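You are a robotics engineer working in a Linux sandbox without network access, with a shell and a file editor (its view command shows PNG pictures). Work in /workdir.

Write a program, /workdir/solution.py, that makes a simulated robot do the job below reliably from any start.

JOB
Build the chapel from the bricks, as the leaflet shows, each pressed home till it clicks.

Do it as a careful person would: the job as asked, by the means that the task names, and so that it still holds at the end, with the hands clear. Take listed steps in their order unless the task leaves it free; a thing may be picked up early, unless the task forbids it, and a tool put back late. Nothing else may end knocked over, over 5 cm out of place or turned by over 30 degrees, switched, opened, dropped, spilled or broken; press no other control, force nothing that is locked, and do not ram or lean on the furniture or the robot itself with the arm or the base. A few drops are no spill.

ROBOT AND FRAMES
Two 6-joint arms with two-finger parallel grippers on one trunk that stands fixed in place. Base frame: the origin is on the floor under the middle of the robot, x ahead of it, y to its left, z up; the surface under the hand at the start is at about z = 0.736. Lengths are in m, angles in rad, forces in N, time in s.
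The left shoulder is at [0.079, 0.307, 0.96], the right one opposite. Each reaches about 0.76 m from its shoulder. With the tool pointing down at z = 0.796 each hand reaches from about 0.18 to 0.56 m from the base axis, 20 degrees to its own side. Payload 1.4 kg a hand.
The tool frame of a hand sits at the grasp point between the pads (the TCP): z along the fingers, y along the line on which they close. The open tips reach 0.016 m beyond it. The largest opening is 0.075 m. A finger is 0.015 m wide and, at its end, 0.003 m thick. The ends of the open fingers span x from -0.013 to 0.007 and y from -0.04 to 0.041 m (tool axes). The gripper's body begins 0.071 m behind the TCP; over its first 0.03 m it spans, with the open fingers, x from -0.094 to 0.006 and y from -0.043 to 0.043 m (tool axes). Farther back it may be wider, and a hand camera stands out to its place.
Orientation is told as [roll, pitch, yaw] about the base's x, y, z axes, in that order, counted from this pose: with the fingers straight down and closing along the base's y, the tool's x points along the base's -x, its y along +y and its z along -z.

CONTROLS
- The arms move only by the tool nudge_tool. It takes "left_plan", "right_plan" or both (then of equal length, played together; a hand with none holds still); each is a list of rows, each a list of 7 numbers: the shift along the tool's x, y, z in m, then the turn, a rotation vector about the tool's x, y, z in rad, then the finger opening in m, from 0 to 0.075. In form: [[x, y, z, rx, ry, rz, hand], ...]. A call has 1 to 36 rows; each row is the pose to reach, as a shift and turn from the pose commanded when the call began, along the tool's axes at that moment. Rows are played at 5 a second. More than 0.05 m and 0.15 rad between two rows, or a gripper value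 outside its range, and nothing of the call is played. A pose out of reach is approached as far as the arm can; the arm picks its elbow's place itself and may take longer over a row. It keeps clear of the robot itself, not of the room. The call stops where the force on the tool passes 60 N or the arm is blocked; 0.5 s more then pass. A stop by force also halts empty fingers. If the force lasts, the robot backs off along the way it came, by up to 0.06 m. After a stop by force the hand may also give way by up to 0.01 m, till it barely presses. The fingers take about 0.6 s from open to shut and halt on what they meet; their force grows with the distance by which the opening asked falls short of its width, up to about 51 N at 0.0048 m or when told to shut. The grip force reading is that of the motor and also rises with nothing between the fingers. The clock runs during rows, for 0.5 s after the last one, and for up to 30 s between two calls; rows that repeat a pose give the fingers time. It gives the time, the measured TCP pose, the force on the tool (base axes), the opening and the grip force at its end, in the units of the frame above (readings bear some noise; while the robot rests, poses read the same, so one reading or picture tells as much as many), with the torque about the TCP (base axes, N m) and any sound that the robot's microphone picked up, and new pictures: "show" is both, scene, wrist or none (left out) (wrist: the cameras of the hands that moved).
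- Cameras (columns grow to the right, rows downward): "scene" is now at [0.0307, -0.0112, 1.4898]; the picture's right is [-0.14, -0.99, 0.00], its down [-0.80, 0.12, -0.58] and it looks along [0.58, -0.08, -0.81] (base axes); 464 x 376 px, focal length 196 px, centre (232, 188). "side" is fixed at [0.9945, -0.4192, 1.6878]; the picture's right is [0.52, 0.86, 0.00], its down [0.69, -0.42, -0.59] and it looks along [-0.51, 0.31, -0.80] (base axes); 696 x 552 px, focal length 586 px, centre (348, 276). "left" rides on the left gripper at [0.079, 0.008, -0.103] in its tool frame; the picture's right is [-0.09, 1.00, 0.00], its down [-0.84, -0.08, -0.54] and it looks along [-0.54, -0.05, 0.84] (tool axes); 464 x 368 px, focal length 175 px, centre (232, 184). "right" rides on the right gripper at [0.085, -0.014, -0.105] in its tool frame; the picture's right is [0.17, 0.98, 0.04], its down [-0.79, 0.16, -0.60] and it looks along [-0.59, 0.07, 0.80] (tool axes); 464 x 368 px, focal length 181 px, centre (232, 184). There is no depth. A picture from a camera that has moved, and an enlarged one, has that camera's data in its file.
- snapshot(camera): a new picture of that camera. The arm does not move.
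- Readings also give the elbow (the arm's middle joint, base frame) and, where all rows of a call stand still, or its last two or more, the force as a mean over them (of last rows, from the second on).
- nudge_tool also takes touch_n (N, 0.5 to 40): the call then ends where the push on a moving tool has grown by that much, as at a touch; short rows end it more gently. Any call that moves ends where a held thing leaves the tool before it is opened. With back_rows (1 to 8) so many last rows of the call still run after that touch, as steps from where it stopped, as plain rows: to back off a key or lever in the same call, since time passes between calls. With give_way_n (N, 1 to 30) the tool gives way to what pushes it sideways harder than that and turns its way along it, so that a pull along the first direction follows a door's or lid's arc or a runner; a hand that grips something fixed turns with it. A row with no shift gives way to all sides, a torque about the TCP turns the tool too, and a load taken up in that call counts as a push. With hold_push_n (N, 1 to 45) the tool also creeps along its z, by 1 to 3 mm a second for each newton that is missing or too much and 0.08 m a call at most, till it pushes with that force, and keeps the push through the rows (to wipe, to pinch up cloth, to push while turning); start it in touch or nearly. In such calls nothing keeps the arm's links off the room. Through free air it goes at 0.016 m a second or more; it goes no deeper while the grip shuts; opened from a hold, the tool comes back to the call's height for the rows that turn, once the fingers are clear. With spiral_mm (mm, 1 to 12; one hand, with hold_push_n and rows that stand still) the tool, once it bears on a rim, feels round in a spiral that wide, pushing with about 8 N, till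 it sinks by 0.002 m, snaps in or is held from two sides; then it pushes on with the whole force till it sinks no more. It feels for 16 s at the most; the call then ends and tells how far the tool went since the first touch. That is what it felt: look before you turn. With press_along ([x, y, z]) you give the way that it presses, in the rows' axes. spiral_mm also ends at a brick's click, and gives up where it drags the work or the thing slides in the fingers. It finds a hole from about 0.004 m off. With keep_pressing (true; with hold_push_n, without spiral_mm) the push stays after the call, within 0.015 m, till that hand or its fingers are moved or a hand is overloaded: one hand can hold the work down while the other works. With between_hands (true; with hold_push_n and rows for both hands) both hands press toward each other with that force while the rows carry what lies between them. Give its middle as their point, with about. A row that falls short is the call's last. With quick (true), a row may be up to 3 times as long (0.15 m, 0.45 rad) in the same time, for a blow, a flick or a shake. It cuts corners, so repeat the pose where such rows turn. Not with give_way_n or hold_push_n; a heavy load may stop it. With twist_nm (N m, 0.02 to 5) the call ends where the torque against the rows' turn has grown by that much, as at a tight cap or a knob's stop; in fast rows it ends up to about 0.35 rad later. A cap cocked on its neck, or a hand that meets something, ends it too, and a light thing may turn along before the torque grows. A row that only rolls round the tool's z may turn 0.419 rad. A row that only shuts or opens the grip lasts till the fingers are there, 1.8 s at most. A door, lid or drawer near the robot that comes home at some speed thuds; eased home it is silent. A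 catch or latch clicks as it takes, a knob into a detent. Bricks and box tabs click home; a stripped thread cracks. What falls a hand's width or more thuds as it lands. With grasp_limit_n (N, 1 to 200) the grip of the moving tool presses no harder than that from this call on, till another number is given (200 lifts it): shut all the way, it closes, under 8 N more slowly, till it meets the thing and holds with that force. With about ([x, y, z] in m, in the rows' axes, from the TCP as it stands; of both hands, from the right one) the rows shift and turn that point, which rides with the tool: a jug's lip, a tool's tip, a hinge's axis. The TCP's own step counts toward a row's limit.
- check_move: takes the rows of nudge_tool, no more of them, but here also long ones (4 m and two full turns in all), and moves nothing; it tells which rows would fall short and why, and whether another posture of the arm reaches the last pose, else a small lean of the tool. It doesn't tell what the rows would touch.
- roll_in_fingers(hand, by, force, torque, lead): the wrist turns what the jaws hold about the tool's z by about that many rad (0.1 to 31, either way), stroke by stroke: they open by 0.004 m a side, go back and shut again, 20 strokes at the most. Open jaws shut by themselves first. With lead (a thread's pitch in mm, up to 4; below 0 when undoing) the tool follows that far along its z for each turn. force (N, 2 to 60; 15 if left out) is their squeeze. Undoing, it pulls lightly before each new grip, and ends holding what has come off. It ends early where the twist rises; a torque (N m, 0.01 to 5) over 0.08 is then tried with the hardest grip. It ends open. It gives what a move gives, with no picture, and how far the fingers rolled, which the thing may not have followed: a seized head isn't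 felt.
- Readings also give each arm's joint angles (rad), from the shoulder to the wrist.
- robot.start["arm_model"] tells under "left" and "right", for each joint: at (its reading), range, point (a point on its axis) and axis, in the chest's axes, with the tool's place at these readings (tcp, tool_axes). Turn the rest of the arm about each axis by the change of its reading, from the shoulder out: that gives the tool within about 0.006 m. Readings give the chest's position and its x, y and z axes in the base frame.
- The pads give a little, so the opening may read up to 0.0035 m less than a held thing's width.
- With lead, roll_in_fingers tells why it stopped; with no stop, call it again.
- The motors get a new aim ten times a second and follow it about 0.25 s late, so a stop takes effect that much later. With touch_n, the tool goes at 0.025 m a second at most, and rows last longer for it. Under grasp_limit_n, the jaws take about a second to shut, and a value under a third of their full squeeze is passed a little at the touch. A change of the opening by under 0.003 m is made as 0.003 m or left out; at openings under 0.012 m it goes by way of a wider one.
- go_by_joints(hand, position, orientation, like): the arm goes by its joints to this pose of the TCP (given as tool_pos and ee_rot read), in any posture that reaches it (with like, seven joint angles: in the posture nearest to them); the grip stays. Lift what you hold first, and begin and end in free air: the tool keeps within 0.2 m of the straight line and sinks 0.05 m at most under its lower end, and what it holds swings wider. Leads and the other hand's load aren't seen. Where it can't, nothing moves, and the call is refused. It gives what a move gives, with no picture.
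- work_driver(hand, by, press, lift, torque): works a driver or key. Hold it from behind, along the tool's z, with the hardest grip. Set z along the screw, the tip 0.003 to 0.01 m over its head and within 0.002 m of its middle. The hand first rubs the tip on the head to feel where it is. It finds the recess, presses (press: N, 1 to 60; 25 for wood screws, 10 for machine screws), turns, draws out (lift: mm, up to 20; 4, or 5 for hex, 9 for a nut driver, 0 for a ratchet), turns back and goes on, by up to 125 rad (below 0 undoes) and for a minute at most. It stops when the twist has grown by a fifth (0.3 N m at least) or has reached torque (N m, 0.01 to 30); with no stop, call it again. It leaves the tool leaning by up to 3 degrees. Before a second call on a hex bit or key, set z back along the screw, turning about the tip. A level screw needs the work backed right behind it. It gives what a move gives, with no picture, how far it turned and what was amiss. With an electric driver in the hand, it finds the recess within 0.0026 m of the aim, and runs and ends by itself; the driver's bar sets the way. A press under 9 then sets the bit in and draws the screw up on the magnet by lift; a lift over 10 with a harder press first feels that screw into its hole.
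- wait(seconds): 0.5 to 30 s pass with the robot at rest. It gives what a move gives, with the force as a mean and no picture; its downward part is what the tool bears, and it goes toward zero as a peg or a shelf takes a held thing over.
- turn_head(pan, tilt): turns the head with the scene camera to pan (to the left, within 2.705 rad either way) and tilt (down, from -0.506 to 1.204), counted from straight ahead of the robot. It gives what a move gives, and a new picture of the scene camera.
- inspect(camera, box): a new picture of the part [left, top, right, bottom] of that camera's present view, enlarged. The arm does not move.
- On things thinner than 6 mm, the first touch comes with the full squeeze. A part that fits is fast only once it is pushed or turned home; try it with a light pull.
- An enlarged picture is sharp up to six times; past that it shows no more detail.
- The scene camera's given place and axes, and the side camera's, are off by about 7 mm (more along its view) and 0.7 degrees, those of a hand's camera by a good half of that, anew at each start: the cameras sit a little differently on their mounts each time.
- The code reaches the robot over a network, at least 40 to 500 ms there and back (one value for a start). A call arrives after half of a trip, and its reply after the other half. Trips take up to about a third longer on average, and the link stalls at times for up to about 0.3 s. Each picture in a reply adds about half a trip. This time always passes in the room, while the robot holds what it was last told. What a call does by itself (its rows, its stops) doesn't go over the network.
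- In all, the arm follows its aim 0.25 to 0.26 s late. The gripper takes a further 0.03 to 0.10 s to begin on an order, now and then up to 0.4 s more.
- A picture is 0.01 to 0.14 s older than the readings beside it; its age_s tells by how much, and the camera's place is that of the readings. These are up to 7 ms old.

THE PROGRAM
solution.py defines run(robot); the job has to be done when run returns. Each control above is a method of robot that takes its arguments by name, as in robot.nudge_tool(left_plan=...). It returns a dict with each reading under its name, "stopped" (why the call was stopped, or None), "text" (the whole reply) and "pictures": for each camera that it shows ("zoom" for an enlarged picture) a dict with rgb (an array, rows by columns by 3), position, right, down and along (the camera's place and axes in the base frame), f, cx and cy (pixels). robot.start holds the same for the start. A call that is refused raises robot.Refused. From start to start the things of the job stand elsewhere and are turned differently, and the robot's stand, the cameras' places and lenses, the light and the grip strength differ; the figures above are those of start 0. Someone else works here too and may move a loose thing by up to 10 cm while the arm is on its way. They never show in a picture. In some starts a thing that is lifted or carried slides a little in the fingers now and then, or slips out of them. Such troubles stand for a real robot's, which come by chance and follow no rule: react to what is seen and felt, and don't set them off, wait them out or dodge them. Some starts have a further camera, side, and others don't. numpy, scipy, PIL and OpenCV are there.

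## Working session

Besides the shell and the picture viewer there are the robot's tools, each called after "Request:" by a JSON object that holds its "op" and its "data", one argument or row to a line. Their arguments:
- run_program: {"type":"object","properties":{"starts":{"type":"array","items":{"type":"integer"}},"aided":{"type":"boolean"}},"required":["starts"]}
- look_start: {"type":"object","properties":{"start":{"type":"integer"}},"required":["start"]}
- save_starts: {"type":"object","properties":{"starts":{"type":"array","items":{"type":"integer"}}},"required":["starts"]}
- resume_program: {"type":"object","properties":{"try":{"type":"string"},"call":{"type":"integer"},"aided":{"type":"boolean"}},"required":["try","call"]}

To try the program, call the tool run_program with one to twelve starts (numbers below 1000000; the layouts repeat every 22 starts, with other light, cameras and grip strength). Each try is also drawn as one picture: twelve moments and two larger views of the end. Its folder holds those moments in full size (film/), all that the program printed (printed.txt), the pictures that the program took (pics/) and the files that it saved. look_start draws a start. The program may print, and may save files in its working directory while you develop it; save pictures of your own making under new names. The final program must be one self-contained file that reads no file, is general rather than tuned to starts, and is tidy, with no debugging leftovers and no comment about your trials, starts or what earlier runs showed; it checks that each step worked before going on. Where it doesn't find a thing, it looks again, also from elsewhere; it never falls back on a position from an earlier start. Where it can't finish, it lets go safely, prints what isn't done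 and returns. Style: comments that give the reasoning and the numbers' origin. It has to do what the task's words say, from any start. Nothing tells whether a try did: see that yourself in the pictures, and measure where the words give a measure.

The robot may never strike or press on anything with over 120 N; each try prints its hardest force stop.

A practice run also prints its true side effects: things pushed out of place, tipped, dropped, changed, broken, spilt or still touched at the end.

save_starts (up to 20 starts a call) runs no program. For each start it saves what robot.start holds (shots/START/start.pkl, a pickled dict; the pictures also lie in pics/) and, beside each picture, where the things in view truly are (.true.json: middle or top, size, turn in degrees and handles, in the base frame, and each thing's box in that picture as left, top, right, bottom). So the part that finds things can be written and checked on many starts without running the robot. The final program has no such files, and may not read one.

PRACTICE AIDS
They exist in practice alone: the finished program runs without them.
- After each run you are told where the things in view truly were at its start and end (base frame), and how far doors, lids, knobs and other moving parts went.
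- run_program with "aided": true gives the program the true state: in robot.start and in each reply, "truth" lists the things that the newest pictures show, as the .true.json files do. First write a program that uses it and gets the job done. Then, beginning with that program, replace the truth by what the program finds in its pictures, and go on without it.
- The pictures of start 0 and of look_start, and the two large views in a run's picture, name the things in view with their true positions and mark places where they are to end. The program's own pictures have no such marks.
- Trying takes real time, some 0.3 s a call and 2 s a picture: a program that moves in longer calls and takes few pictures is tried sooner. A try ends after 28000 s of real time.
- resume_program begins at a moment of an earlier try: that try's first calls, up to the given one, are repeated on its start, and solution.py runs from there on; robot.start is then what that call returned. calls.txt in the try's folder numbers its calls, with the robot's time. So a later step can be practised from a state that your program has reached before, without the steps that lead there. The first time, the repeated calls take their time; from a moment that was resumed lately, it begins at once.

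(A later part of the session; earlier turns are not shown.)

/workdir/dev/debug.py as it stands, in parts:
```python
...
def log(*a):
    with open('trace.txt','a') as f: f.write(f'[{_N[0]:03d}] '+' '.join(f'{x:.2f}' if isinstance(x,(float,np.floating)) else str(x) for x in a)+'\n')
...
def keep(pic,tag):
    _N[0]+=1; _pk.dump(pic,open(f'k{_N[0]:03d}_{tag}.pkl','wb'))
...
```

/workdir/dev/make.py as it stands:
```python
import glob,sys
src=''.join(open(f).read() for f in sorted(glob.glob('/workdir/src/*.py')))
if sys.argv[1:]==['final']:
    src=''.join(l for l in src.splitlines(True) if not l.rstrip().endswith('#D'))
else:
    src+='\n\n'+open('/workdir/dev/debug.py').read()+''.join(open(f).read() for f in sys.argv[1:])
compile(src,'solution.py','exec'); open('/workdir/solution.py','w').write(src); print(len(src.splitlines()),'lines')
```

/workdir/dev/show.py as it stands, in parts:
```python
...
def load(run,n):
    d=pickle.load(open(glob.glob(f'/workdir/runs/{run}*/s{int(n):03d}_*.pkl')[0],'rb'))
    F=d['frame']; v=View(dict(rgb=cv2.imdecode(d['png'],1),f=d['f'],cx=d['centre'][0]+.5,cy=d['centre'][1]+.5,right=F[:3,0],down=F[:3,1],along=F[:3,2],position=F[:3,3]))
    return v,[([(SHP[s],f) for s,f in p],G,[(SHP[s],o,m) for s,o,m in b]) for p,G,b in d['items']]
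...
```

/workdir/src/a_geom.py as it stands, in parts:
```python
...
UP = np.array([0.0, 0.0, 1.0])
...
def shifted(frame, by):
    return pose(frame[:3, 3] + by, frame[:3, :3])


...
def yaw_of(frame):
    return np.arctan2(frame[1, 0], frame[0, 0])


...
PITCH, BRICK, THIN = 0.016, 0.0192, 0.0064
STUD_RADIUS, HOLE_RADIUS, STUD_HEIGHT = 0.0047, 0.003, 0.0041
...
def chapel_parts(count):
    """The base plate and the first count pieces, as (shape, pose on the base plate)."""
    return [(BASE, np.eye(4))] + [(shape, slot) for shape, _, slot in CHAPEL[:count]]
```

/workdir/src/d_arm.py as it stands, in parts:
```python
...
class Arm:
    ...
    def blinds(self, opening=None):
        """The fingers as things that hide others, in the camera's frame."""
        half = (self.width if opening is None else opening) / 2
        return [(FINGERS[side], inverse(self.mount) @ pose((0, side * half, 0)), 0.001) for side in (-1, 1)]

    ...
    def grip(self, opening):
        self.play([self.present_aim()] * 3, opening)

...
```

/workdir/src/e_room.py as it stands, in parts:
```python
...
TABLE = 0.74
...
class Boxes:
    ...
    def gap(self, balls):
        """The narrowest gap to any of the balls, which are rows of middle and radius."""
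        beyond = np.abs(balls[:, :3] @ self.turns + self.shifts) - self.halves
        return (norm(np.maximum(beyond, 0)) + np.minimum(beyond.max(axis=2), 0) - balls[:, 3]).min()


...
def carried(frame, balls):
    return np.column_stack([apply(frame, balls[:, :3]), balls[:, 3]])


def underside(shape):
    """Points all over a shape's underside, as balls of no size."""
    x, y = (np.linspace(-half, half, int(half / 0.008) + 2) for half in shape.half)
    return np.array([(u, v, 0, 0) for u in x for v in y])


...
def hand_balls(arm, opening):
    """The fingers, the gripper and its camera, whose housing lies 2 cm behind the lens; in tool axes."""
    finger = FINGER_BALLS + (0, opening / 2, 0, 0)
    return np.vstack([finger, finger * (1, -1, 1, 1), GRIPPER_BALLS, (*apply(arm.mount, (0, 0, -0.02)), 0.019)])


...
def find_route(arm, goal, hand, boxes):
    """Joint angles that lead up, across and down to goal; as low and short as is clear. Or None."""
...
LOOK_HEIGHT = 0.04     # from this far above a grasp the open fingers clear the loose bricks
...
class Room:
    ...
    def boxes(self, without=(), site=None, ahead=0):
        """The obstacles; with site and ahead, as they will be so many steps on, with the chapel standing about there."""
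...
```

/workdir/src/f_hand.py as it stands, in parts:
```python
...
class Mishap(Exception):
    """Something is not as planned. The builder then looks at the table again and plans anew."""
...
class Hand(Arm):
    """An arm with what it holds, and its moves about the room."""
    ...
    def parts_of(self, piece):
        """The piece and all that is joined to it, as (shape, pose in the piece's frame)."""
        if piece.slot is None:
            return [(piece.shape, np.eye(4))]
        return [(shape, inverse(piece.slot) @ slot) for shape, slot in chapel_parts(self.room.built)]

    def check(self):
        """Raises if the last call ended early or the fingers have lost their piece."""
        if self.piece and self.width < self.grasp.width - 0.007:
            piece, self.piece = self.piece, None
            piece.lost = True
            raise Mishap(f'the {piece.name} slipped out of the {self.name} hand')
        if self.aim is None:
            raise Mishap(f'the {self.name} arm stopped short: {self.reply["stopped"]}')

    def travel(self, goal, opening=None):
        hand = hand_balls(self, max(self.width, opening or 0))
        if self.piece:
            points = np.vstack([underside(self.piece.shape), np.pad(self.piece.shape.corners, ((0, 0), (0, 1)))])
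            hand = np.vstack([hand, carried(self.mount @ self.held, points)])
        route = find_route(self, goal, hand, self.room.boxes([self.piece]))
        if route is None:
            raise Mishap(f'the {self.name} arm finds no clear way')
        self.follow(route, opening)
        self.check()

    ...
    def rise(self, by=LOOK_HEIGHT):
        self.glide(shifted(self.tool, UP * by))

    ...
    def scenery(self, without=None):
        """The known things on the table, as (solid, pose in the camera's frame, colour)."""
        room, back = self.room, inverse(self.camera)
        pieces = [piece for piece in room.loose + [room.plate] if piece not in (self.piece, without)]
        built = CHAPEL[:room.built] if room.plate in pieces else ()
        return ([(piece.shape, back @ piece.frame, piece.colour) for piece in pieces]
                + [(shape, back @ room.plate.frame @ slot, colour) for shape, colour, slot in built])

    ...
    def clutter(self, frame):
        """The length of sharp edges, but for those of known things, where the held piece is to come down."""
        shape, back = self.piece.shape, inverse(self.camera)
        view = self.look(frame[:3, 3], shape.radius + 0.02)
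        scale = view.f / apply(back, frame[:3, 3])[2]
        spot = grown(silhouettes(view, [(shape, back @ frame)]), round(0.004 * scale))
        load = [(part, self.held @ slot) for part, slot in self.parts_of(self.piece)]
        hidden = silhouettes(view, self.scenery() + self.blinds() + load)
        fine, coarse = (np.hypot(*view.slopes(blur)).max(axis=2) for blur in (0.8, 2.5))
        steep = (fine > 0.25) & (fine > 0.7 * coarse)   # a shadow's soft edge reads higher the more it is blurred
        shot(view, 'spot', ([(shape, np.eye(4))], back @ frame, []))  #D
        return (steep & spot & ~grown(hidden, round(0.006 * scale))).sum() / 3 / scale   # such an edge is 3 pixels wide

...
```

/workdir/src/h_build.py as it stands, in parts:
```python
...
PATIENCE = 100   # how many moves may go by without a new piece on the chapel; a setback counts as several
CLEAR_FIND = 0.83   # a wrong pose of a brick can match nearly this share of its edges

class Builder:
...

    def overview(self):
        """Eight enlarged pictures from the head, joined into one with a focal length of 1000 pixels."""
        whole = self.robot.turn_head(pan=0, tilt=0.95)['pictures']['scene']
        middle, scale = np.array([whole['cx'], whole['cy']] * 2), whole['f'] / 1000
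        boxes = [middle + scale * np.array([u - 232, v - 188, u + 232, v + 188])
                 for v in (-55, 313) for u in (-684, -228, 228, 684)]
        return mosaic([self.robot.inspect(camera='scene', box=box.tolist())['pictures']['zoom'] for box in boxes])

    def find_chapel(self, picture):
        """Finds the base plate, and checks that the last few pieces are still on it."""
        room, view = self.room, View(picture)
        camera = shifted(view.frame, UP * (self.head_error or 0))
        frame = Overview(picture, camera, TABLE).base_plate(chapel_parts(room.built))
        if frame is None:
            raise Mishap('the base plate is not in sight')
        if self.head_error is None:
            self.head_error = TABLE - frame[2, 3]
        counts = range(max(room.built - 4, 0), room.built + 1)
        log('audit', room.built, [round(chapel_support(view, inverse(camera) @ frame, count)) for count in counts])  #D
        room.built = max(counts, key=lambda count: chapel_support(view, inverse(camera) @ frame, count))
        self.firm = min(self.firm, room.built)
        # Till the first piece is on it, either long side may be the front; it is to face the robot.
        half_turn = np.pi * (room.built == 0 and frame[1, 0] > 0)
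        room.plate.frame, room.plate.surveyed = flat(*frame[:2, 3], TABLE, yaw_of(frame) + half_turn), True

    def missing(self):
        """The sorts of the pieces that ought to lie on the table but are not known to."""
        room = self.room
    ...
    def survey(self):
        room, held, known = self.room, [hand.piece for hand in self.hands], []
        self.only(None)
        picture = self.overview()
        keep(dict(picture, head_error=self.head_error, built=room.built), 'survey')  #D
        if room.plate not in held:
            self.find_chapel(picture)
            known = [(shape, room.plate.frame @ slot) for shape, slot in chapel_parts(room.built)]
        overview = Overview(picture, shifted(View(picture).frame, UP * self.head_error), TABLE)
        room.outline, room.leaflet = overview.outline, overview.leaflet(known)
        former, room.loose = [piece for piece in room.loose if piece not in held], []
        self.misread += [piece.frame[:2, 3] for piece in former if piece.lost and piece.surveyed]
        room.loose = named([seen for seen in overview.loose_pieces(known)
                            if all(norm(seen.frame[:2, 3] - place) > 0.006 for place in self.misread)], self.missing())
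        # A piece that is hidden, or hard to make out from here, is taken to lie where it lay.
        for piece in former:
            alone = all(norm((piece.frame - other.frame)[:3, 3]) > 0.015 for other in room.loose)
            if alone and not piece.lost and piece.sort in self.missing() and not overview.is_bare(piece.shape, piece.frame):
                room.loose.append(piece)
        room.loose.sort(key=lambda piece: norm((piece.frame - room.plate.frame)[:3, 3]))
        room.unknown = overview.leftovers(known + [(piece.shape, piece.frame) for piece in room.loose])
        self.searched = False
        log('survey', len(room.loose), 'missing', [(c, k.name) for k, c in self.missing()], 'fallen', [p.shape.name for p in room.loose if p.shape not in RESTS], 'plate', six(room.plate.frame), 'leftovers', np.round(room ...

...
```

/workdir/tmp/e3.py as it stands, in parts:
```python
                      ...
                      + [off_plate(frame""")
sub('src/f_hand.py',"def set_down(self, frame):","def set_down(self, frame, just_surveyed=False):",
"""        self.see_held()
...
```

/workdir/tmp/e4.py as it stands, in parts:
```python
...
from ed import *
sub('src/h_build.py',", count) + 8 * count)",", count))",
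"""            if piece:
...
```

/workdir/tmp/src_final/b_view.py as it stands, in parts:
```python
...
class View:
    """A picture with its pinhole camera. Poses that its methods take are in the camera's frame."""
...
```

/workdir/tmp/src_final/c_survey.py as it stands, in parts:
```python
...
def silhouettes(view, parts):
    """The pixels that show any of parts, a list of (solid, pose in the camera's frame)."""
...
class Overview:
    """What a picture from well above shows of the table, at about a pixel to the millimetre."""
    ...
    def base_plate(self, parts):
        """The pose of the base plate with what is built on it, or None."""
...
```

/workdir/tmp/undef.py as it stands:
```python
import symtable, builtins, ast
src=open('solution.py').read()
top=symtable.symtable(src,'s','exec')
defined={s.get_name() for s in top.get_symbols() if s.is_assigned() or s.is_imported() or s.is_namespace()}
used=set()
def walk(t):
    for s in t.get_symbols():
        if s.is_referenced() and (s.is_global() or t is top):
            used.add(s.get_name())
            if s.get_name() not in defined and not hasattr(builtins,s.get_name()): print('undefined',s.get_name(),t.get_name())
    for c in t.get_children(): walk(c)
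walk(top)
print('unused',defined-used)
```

View /workdir/tmp/last_075.png

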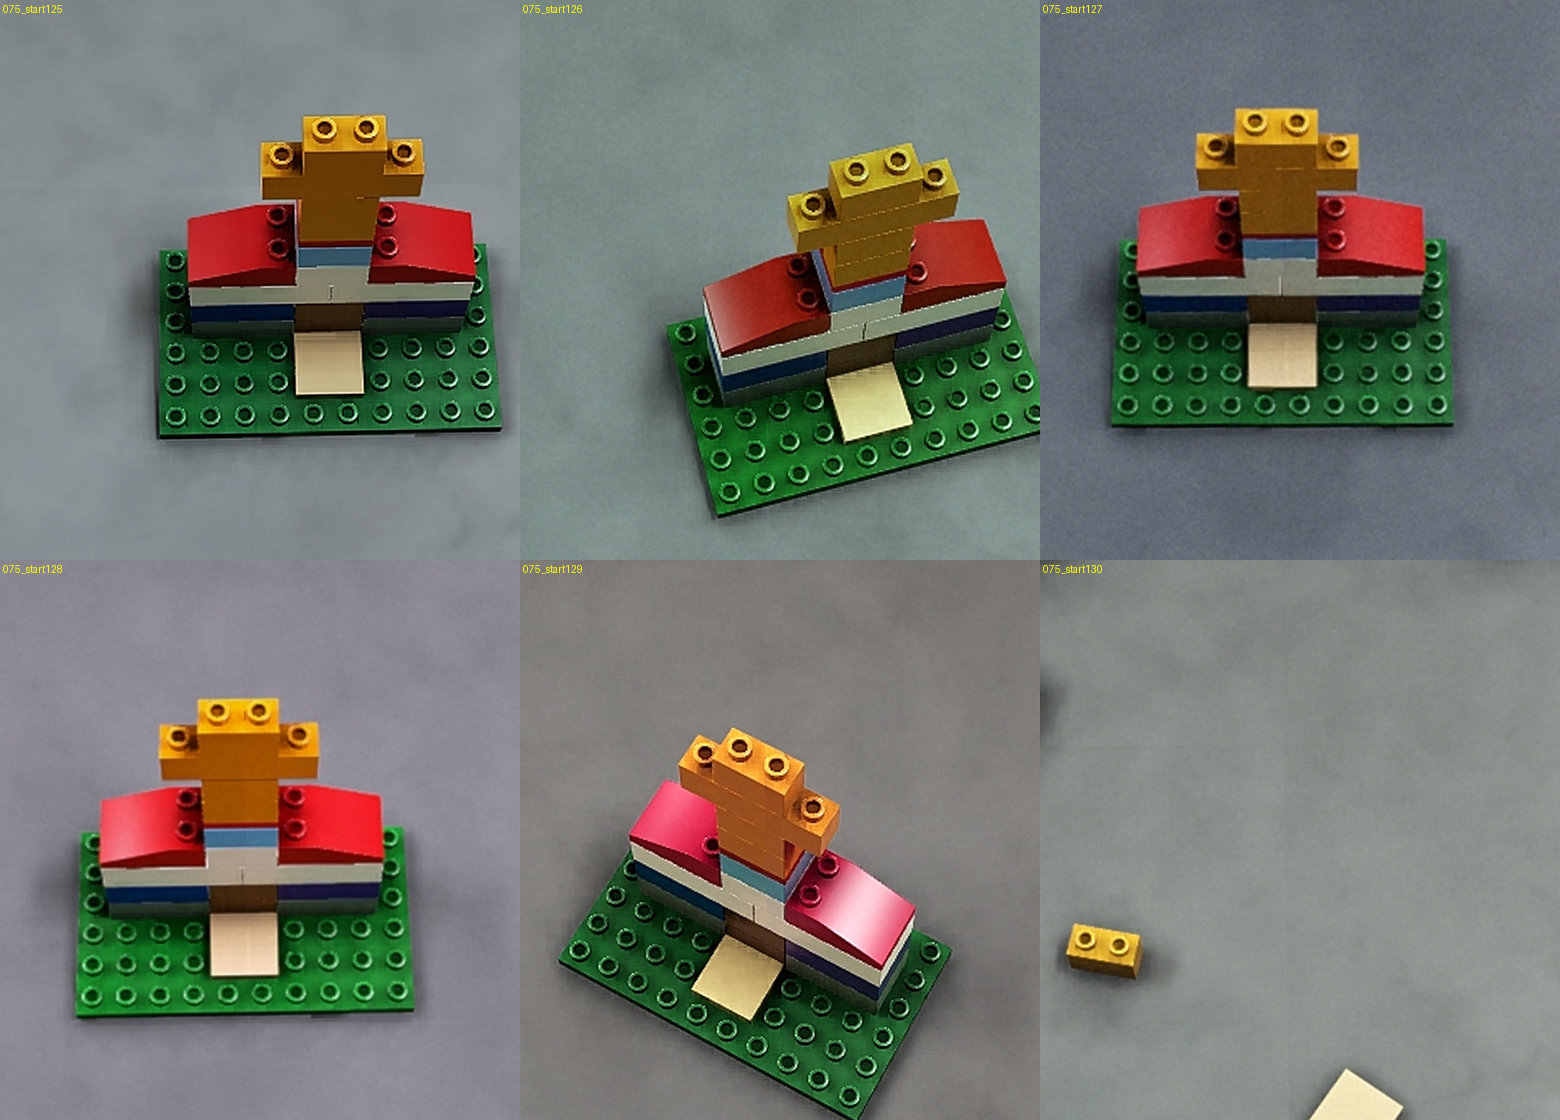

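```bash
cd /workdir && python3 - <<'EOF'
import re
p='src/f_hand.py'; s=open(p).read()
old=s[s.index("    def check(self):"):s.index("        route = find_route(")]
new='''    def load(self):
        """Points all over the held piece, as balls in tool axes."""
        points = np.vstack([underside(self.piece.shape), np.pad(self.piece.shape.corners, ((0, 0), (0, 1)))])
        return carried(self.mount @ self.held, points)

    def check(self):
        """Raises if the last call ended early or the fingers have lost their hold."""
        if self.piece and self.width < self.grasp.width - 0.007:
            # Fingers that do not shut all the way have caught the piece anew, say by a stud. They hold on
            # if it hangs well clear of everything, and otherwise open by less than the gap between two studs.
            piece, caught = self.piece, self.width > 0.003
            log('  slip', piece.name, self.width * 1000, self.room.boxes([piece]).gap(carried(self.tool, self.load())) * 1000)  #D
            if caught and self.room.boxes([piece]).gap(carried(self.tool, self.load())) > 0.03:
                self.grasp = self.grasp._replace(width=max(self.width, 2 * STUD_RADIUS))
                raise Mishap(f'the {piece.name} has slid in the {self.name} hand')
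            self.piece, piece.lost = None, True
            if caught:
                self.grip(self.width + 0.006)
            raise Mishap(f'the {piece.name} slipped out of the {self.name} hand')
        if self.aim is None:
            raise Mishap(f'the {self.name} arm stopped short: {self.reply["stopped"]}')

    def travel(self, goal, opening=None):
        hand = hand_balls(self, max(self.width, opening or 0))
        if self.piece:
            hand = np.vstack([hand, self.load()])
'''
s=s.replace(old,new)
s=s.replace("""        load = [(part, self.held @ slot) for part, slot in self.parts_of(self.piece)]
        hidden = silhouettes(view, self.scenery() + self.blinds() + load)
""","""        held = [(part, self.held @ slot) for part, slot in self.parts_of(self.piece)]
        hidden = silhouettes(view, self.scenery() + self.blinds() + held)
""")
open(p,'w').write(s)

p='src/h_build.py'; s=open(p).read()
s=s.replace("""    def overview(self):
""","""    def overview(self, pan):
""").replace("turn_head(pan=0, tilt=0.95)","turn_head(pan=pan, tilt=0.95)")
s=s.replace('''    def find_chapel(self, picture):
        """Finds the base plate, and checks that the last few pieces are still on it."""
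        room, view = self.room, View(picture)
        camera = shifted(view.frame, UP * (self.head_error or 0))
        frame = Overview(picture, camera, TABLE).base_plate(chapel_parts(room.built))
        if frame is None:
            raise Mishap('the base plate is not in sight')
''','''    def find_chapel(self, picture):
        """Finds the base plate, and checks that the last few pieces are still on it. False if it is not in the picture."""
        room, view = self.room, View(picture)
        camera = shifted(view.frame, UP * (self.head_error or 0))
        frame = Overview(picture, camera, TABLE).base_plate(chapel_parts(room.built))
        if frame is None:
            return False
''')
s=s.replace('''yaw_of(frame) + half_turn), True

''','''yaw_of(frame) + half_turn), True
        return True

''')
s=s.replace('''        picture = self.overview()
        keep(dict(picture, head_error=self.head_error, built=room.built), 'survey')  #D
        if room.plate not in held:
            self.find_chapel(picture)
            known =''','''        for pan in PANS:
            picture = self.overview(pan)
            keep(dict(picture, head_error=self.head_error, built=room.built), 'survey')  #D
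            if room.plate in held or self.find_chapel(picture):
                break
        else:
            raise Mishap('the base plate is not in sight')
        if room.plate not in held:
            known =''')
s=s.replace('''CLEAR_FIND = 0.83''','''PANS = (0, 0.25, -0.25)   # straight ahead the head sees nearly all that the arms reach; it turns aside for the rest
CLEAR_FIND = 0.83''')
open(p,'w').write(s)
EOF
grep -n "overview(" src/*.py dev/debug.py; cat dev/debug.py; grep -n "STUD_RADIUS =" -r src; grep -n "STUD_RADIUS" src/a_geom.py | head -3; grep -n "def boxes" -A14 src/e_room.py
```

```text
src/h_build.py:33:    def overview(self, pan):
src/h_build.py:71:            picture = self.overview(pan)
import pickle as _pk, time as _tm, os as _os
np.set_printoptions(precision=2, suppress=True, linewidth=200, floatmode='maxprec')
_N=[0]; _T0=_tm.time()
def six(F,d=1): return np.r_[F[:3,3]*1000,np.degrees(turn_of(F))].round(d)
def log(*a):
    with open('trace.txt','a') as f: f.write(f'[{_N[0]:03d}] '+' '.join(f'{x:.2f}' if isinstance(x,(float,np.floating)) else str(x) for x in a)+'\n')
def trace(**k):
    with open('trace.pkl','ab') as f: _pk.dump(k,f)
def keep(pic,tag):
    _N[0]+=1; _pk.dump(pic,open(f'k{_N[0]:03d}_{tag}.pkl','wb'))
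def shot(view,tag,*items,bad=True):
    _N[0]+=1
    _pk.dump(dict(f=view.f,centre=view.centre,frame=view.frame,png=cv2.imencode('.png',view.rgb,[cv2.IMWRITE_PNG_COMPRESSION,3])[1],items=[([(s.name,f) for s,f in p],F,[(getattr(s,'name',None) or (1 if s is FINGERS[1] else -1),o,m) for s,o,m in b]) for p,F,b in items]),open(f's{_N[0]:03d}_{tag}.pkl','wb'))
class _Tap:
    def __init__(s,r): s._r=r; s.start=r.start; s.Refused=r.Refused
    def __getattr__(s,n):
        f=getattr(s._r,n)
        def g(**k):
            try: r=f(**k)
            except s.Refused as e: log('REFUSED',n,e); raise
            x=' | '.join(l for l in r['text'].split('\n') if l and not l.startswith(('t:','left_','right_','chest','head ','right joints','left joints','heard','stops so far')))
            if x and n not in('inspect','turn_head','snapshot'): log('    TEXT',n,x[:400])
            if r.get('truth'): _Tap.truth=r['truth']
            return r
        return g
_run=run
def run(robot):
    try: _run(_Tap(robot))
    except Exception:
        import traceback; log('CRASH',traceback.format_exc()); raise
    finally: log('END real',_tm.time()-_T0,'cpu',_tm.process_time())
def dump(b):
    r=b.room; P=lambda p: p and (p.shape.name,p.colour,p.frame)
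    _pk.dump(dict(plate=r.plate and r.plate.frame,outline=r.outline,leaflet=r.leaflet,found=[P(p) for p in r.loose],built=r.built,site=b.site,
        hands=[dict(joints=h.joints,error=h.error,mount=h.mount,width=h.width,held=h.held,grasp=h.grasp and tuple(h.grasp),piece=P(h.piece)) for h in b.hands]),open(f'd{_N[0]:03d}.pkl','wb'))
_print=print
def print(*a):
    if not str(a[0]).startswith('Looking'): _print(' '.join(map(str,a))[:60])
77:STUD_RADIUS, HOLE_RADIUS, STUD_HEIGHT = 0.0047, 0.003, 0.0041
174:            rows += [rings(self.studs, HOLE_RADIUS, step, 1), rings(self.studs, STUD_RADIUS, step, -1)]
179:                     for radius, sign in ([(PIN_RADIUS, 1)] if self.narrow else [(TUBE_RADIUS, 1), (STUD_RADIUS, -1)])]
273:    def boxes(self, without=(), site=None, ahead=0):
274-        """The obstacles; with site and ahead, as they will be so many steps on, with the chapel standing about there."""
275-        boxes = [box_of(piece.shape, piece.frame) for piece in self.loose if piece not in without]
276-        if self.plate not in without and self.plate.frame is not None:
277-            site = self.plate.frame if site is None else site
278-            parts = chapel_parts(self.built + ahead)
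279-            if any(piece and piece.perched for piece in without):
280-                parts[0] = BASE, pose(-0.012 * UP)
281-            boxes += [box_of(shape, site @ slot, 0.004 * min(ahead, 4)) for shape, slot in parts]
282-        return Boxes(boxes + self.leaflet + [TABLE_BOX])
283-
284-    def queue(self):
285-        """For each step still to do, the loose piece that it will use, or None."""
286-        pieces = []
287-        for shape, colour, _ in CHAPEL[self.built:]:
```

```bash
cd /workdir && python3 - <<'EOF'
p='src/f_hand.py'; s=open(p).read()
old=s[s.index("            # Fingers that do not shut"):s.index("            raise Mishap(f'the {piece.name} slipped out")]
new='''            # Fingers that do not shut all the way have caught the piece anew, say by a stud. They hold on
            # if it hangs well clear of everything, and let go by less than the gap between two studs.
            piece, caught = self.piece, self.width > 0.003
            self.grasp = self.grasp._replace(width=max(self.width, 2 * STUD_RADIUS), opening=self.width + 0.006)
            log('  slip', piece.name, self.width * 1000, self.room.boxes([piece]).gap(carried(self.tool, self.load())) * 1000)  #D
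            if caught and self.room.boxes([piece]).gap(carried(self.tool, self.load())) > 0.03:
                raise Mishap(f'the {piece.name} has slid in the {self.name} hand')
            self.piece, piece.lost = None, True
            if caught:
                self.grip(self.grasp.opening)
'''
open(p,'w').write(s.replace(old,new))
EOF
cat > dev/hook_stud.py <<'EOF'

# test: take the plate by a single stud twice, once found out low and once high; stop when the plate has settled
_take, _count = Hand.take, [0]
def _take2(self, piece, grasp):
    if piece is not self.room.plate or _count[0] >= 2:
        return _take(self, piece, grasp)
    g = grasp._replace(hand=shifted(grasp.hand, grasp.hand[:3, 1] * PITCH * np.sqrt(2) / 2), opening=0.019, width=0.0094)
    if not _take(self, piece, g):
        return False
    _count[0] += 1
    if _count[0] == 1:
        self.rise(-LOOK_HEIGHT)
    self.grasp = g._replace(width=grasp.width, opening=grasp.opening)
    self.check()
Hand.take = _take2
_survey, _pans = Builder.survey, [(0.25,), (-0.25,)]
def _survey2(self):
    global PANS
    PANS = _pans.pop() if _count[0] and _pans and self.room.plate not in [h.piece for h in self.hands] else (0,)
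    log('pans', PANS)
    _survey(self)
Builder.survey = _survey2
_next, _moves = Builder.next_move, [0]
class _Done(BaseException): pass
def _next2(self):
    _moves[0] += 1
    if self.settled and _count[0] >= 2 or _moves[0] > 12:
        raise _Done
    return _next(self)
Builder.next_move = _next2
_run2 = run
def run(robot):
    with suppress(_Done):
        _run2(robot)
EOF
python3 dev/make.py dev/hook_stud.py
```

```text
2785 lines
```

Request:
{"op": "run_program", "data": {
  "starts": [130]
}}

```text
start 130: the program ran to its end; ended at 297 s after 155 calls; force stops 0; side effects: none; picture: runs/078_start130/film.png
truly, at the start (base frame, m): green base plate middle [0.453, -0.031, 0.749], turned 74.0 degrees; beige two-by-two building tile middle [0.234, -0.022, 0.747], turned 145.0 degrees; brown two-by-two brick middle [0.559, 0.144, 0.755], turned 20.0 degrees; grey two-by-three brick middle [0.282, -0.219, 0.755], turned 78.0 degrees; grey two-by-three brick middle [0.584, -0.179, 0.755], turned -24.0 degrees; blue two-by-three brick middle [0.732, 0.321, 0.755], turned 98.0 degrees; brown two-by-two brick middle [0.627, 0.189, 0.755], turned -36.0 degrees; purple two-by-three brick middle [0.571, -0.109, 0.755], turned -12.0 degrees; white two-by-four brick middle [0.439, 0.163, 0.755], turned -23.0 degrees; white two-by-four brick middle [0.497, -0.206, 0.755], turned 149.0 degrees; red two-by-three sloped brick middle [0.446, -0.415, 0.755], turned 15.0 degrees; white two-by-two brick middle [0.512, -0.343, 0.755], turned -132.0 degrees; red two-by-three sloped brick middle [0.522, -0.458, 0.755], turned 7.0 degrees; light blue two-by-two brick middle [0.613, 0.067, 0.755], turned -75.0 degrees; red two-by-two building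 plate middle [0.614, -0.32, 0.749], turned 15.0 degrees; yellow one-by-two brick middle [0.385, -0.243, 0.755], turned -67.0 degrees
truly, at the end (base frame, m): green base plate middle [0.335, -0.03, 0.749], turned 90.0 degrees; beige two-by-two building tile middle [0.234, -0.022, 0.747], turned 145.0 degrees; brown two-by-two brick middle [0.559, 0.144, 0.755], turned 20.0 degrees; grey two-by-three brick middle [0.282, -0.219, 0.755], turned 78.0 degrees; grey two-by-three brick middle [0.584, -0.179, 0.755], turned -24.0 degrees; blue two-by-three brick middle [0.732, 0.321, 0.755], turned 98.0 degrees; brown two-by-two brick middle [0.627, 0.189, 0.755], turned -36.0 degrees; purple two-by-three brick middle [0.571, -0.109, 0.755], turned -12.0 degrees; white two-by-four brick middle [0.439, 0.163, 0.755], turned -23.0 degrees; white two-by-four brick middle [0.497, -0.206, 0.755], turned 149.0 degrees; red two-by-three sloped brick middle [0.446, -0.415, 0.755], turned 15.0 degrees; white two-by-two brick middle [0.512, -0.343, 0.755], turned -132.0 degrees; red two-by-three sloped brick middle [0.522, -0.458, 0.755], turned 7.0 degrees; light blue two-by-two brick middle [0.613, 0.067, 0.755], turned -75.0 degrees; red two-by-two building plate middle [0.614, -0.32, 0.749], turned 15.0 degrees; yellow one-by-two brick middle [0.385, -0.243, 0.755], turned -67.0 degrees
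```

```bash
cd /workdir && grep -v "miss \|crept" runs/078_start130/trace.txt | cut -c1-220 | tail -45
```

```text
[011] take right green base plate [466.01 -40.56] lean 14.82 t 107.10
[011]   sight green base plate 0.92 [ 1.3  1.8  1.5  0.4 -0.4 -0.1]
[012]   sight green base plate 0.91 [-3.1 -2.3 -0.3  0.6 -0.3  0.3]
[013]   sight green base plate 0.92 [ 0.4 -0.   0.   0.6 -0.3 -0. ]
[014]   sight green base plate 0.91 [ 0.1 -0.1  0.   0.6 -0.3  0. ]
[015]   width 8.30 [ 0.9  0.3  1.5  0.2 -0.3 -0.2]
[015]   held 0.91 [ 0.1  0.2 -0.2  0.1 -0.7 -0. ]
[016]   slip green base plate 8.30 10.66
[016] MISHAP the green base plate slipped out of the right hand
[016] pans (-0.25,)
[017] audit 0 [1120]
[017] survey 20 missing [] fallen [] plate [ 462.9  -45.7  740.    -0.    -0.  -106.9] leftovers [[0.18, -0.43, 0.75]]
[017] site [345. -40. 740.   0.   0. -90.] False
[017] take right green base plate [462.88 -45.66] lean 14.82 t 139.50
[017]   sight green base plate 0.92 [-1.9  1.4  0.6  0.3 -0.4 -0.1]
[018]   sight green base plate 0.91 [-2.9 -2.4 -0.3  0.5 -0.3  0.4]
[019]   sight green base plate 0.91 [ 0.  -0.1  0.1  0.6 -0.3 -0. ]
[020]   sight green base plate 0.91 [ 0.  -0.1 -0.   0.6 -0.2  0. ]
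[021]   sight green base plate 0.91 [-0.1  0.2  0.1  0.5 -0.2 -0. ]
[022]   sight green base plate 0.91 [-0.1 -0.  -0.1  0.6 -0.3  0. ]
[023]   width 8.30 [-0.6 -0.   1.8 -0.1 -0.   0. ]
[023]   held 0.91 [-0.4  0.2 -0.3 -0.1 -0.5  0.2]
[024]   slip green base plate 8.30 47.94
[024] MISHAP the green base plate has slid in the right hand
[024] pans (0,)
[025] survey 20 missing [] fallen [] plate [ 462.8  -41.1  740.1   -0.    -0.  -106.6] leftovers []
[025] set down green base plate [462.77 -41.12]
[025]   sight green base plate 0.92 [-1.  -0.   1.5  0.2 -0.2 -0.9]
[026] pans (0.25,)
[027] audit 0 [1104]
[027] survey 20 missing [] fallen ['2x2 tile[90  0]'] plate [ 459.1  -38.5  740.    -0.    -0.  -107.9] leftovers [[0.19, 0.4, 0.75]]
[027] site [345. -40. 740.   0.   0. -90.] False
[027] take right green base plate [459.06 -38.54] lean 14.82 t 232.50
[027]   sight green base plate 0.91 [ 3.8  3.3  0.4  0.4 -0.2 -0. ]
[028]   sight green base plate 0.92 [-2.  -2.9 -0.3  0.6 -0.3  0.4]
[029]   sight green base plate 0.92 [-0.1  0.   0.3  0.5 -0.3  0. ]
[030]   sight green base plate 0.92 [ 0.1  0.  -0.3  0.6 -0.3  0. ]
[031]   width 31.00 [-0.3 -0.8  1.7  0.2 -0.1 -0.1]
[031]   held 0.91 [-0.2  0.3 -0.4  0.1 -0.3  0.1]
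[032] set down green base plate [345. -40.]
[033]   sight green base plate 0.93 [-2.2  4.9  1.   0.3 -0.1 -1. ]
[034] pans (0,)
[035] audit 0 [1096]
[035] survey 20 missing [] fallen [] plate [347.1 -38.4 740.   -0.   -0.  -91. ] leftovers []
[035] END real 340.76 cpu 97.63
```

```bash
cd /workdir && python3 dev/make.py final && python3 tmp/undef.py; cp solution.py tmp/solution_final_v6.py; md5sum solution.py; grep -n -i -E "#D|\blog\(|\bshot\(|\btrace\(|\bkeep\(|open\(|pickle|truth\b|earlier run|trial[s ]|start [0-9]" solution.py | cut -c1-170; diff tmp/solution_final_v5.py solution.py; awk 'length>130' solution.py | wc -l
```

```text
2669 lines
unused {'FINGER_BODY', 'run'}
51ad3bcc0a93d608b8ed77066b01d74c  solution.py
338:            smooth = cv2.GaussianBlur(np.log(self.rgb.astype(np.float32) + 30), (0, 0), blur)
425:            small = np.log(cv2.resize(crop.astype(np.float32), size, interpolation=cv2.INTER_AREA) + 30)
511:    smooth = cv2.GaussianBlur(np.log(rgb.astype(np.float32) + 30), (0, 0), 1.2)
567:    colours, ground = np.log(view.rgb[inner] + 12.0), np.log(view.rgb[around] + 12.0)
596:    seen = np.log(np.exp(2.2 * plain) + glare[:, None]) / 2.2   # light adds up before the camera's gamma
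630:    trials = []
640:        trials += sorted(own, key=lambda trial: -trial[0])[:2 if shape.period > 4 else 1]
641:    best = max(trial[0] for trial in trials)
643:    for worth, shape, frame in trials:
671:            trial = frame @ pose(anchor + lift * UP, turn * UP) @ pose(-anchor)
681:    for _, trial in sorted(peaks, key=lambda peak: -peak[0]):
686:            trial = view.refine(rows, trial, spread, reaches=(0.003, 0.0025, 0.002, 0.0015, 0.001))
738:    logs = np.log(cv2.GaussianBlur(view.rgb.astype(np.float32), (0, 0), 1) + 30)
759:def tumbled_trials(view, shape, place):
761:    shrink, trials = max(1, round(0.0016 * view.f / place[2])), []
774:            trials += sorted(own, key=lambda trial: -trial[0])[:2]
775:    return [frame for _, frame in sorted(trials, key=lambda trial: -trial[0])]
825:        for frame in [frame for place in places for frame in tumbled_trials(masked, shape, place)[:24]]:
917:        trials = []
932:                    trials += search_patch(view, self.camera, grown(patch, 2), self.table)
934:        for sighting in sorted(trials, key=lambda s: -s.worth):
1151:            for joints, relative, truth, spread in self.sightings[-60:]:
1154:                miss = np.concatenate([truth[:3, 3] - placed[:3, 3] - self.error[6:], turn_of(truth @ inverse(placed))])
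1793a1794,1798
>     def load(self):
>         """Points all over the held piece, as balls in tool axes."""
>         points = np.vstack([underside(self.piece.shape), np.pad(self.piece.shape.corners, ((0, 0), (0, 1)))])
>         return carried(self.mount @ self.held, points)
> 
1795c1800
<         """Raises if the last call ended early or the fingers have lost their piece."""
---
>         """Raises if the last call ended early or the fingers have lost their hold."""
1797,1798c1802,1810
<             piece, self.piece = self.piece, None
<             piece.lost = True
---
>             # Fingers that do not shut all the way have caught the piece anew, say by a stud. They hold on
>             # if it hangs well clear of everything, and let go by less than the gap between two studs.
>             piece, caught = self.piece, self.width > 0.003
>             self.grasp = self.grasp._replace(width=max(self.width, 2 * STUD_RADIUS), opening=self.width + 0.006)
>             if caught and self.room.boxes([piece]).gap(carried(self.tool, self.load())) > 0.03:
>                 raise Mishap(f'the {piece.name} has slid in the {self.name} hand')
>             self.piece, piece.lost = None, True
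>             if caught:
>                 self.grip(self.grasp.opening)
1806,1807c1818
<             points = np.vstack([underside(self.piece.shape), np.pad(self.piece.shape.corners, ((0, 0), (0, 1)))])
<             hand = np.vstack([hand, carried(self.mount @ self.held, points)])
---
>             hand = np.vstack([hand, self.load()])
2046,2047c2057,2058
<         load = [(part, self.held @ slot) for part, slot in self.parts_of(self.piece)]
<         hidden = silhouettes(view, self.scenery() + self.blinds() + load)
---
>         held = [(part, self.held @ slot) for part, slot in self.parts_of(self.piece)]
>         hidden = silhouettes(view, self.scenery() + self.blinds() + held)
2349a2361
> PANS = (0, 0.25, -0.25)   # straight ahead the head sees nearly all that the arms reach; it turns aside for the rest
2376c2388
<     def overview(self):
---
>     def overview(self, pan):
2378c2390
<         whole = self.robot.turn_head(pan=0, tilt=0.95)['pictures']['scene']
---
>         whole = self.robot.turn_head(pan=pan, tilt=0.95)['pictures']['scene']
2385c2397
<         """Finds the base plate, and checks that the last few pieces are still on it."""
---
>         """Finds the base plate, and checks that the last few pieces are still on it. False if it is not in the picture."""
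2390c2402
<             raise Mishap('the base plate is not in sight')
---
>             return False
2398a2411
>         return True
2411c2424,2429
<         picture = self.overview()
---
>         for pan in PANS:
>             picture = self.overview(pan)
>             if room.plate in held or self.find_chapel(picture):
>                 break
>         else:
>             raise Mishap('the base plate is not in sight')
2413d2430
<             self.find_chapel(picture)
0
```

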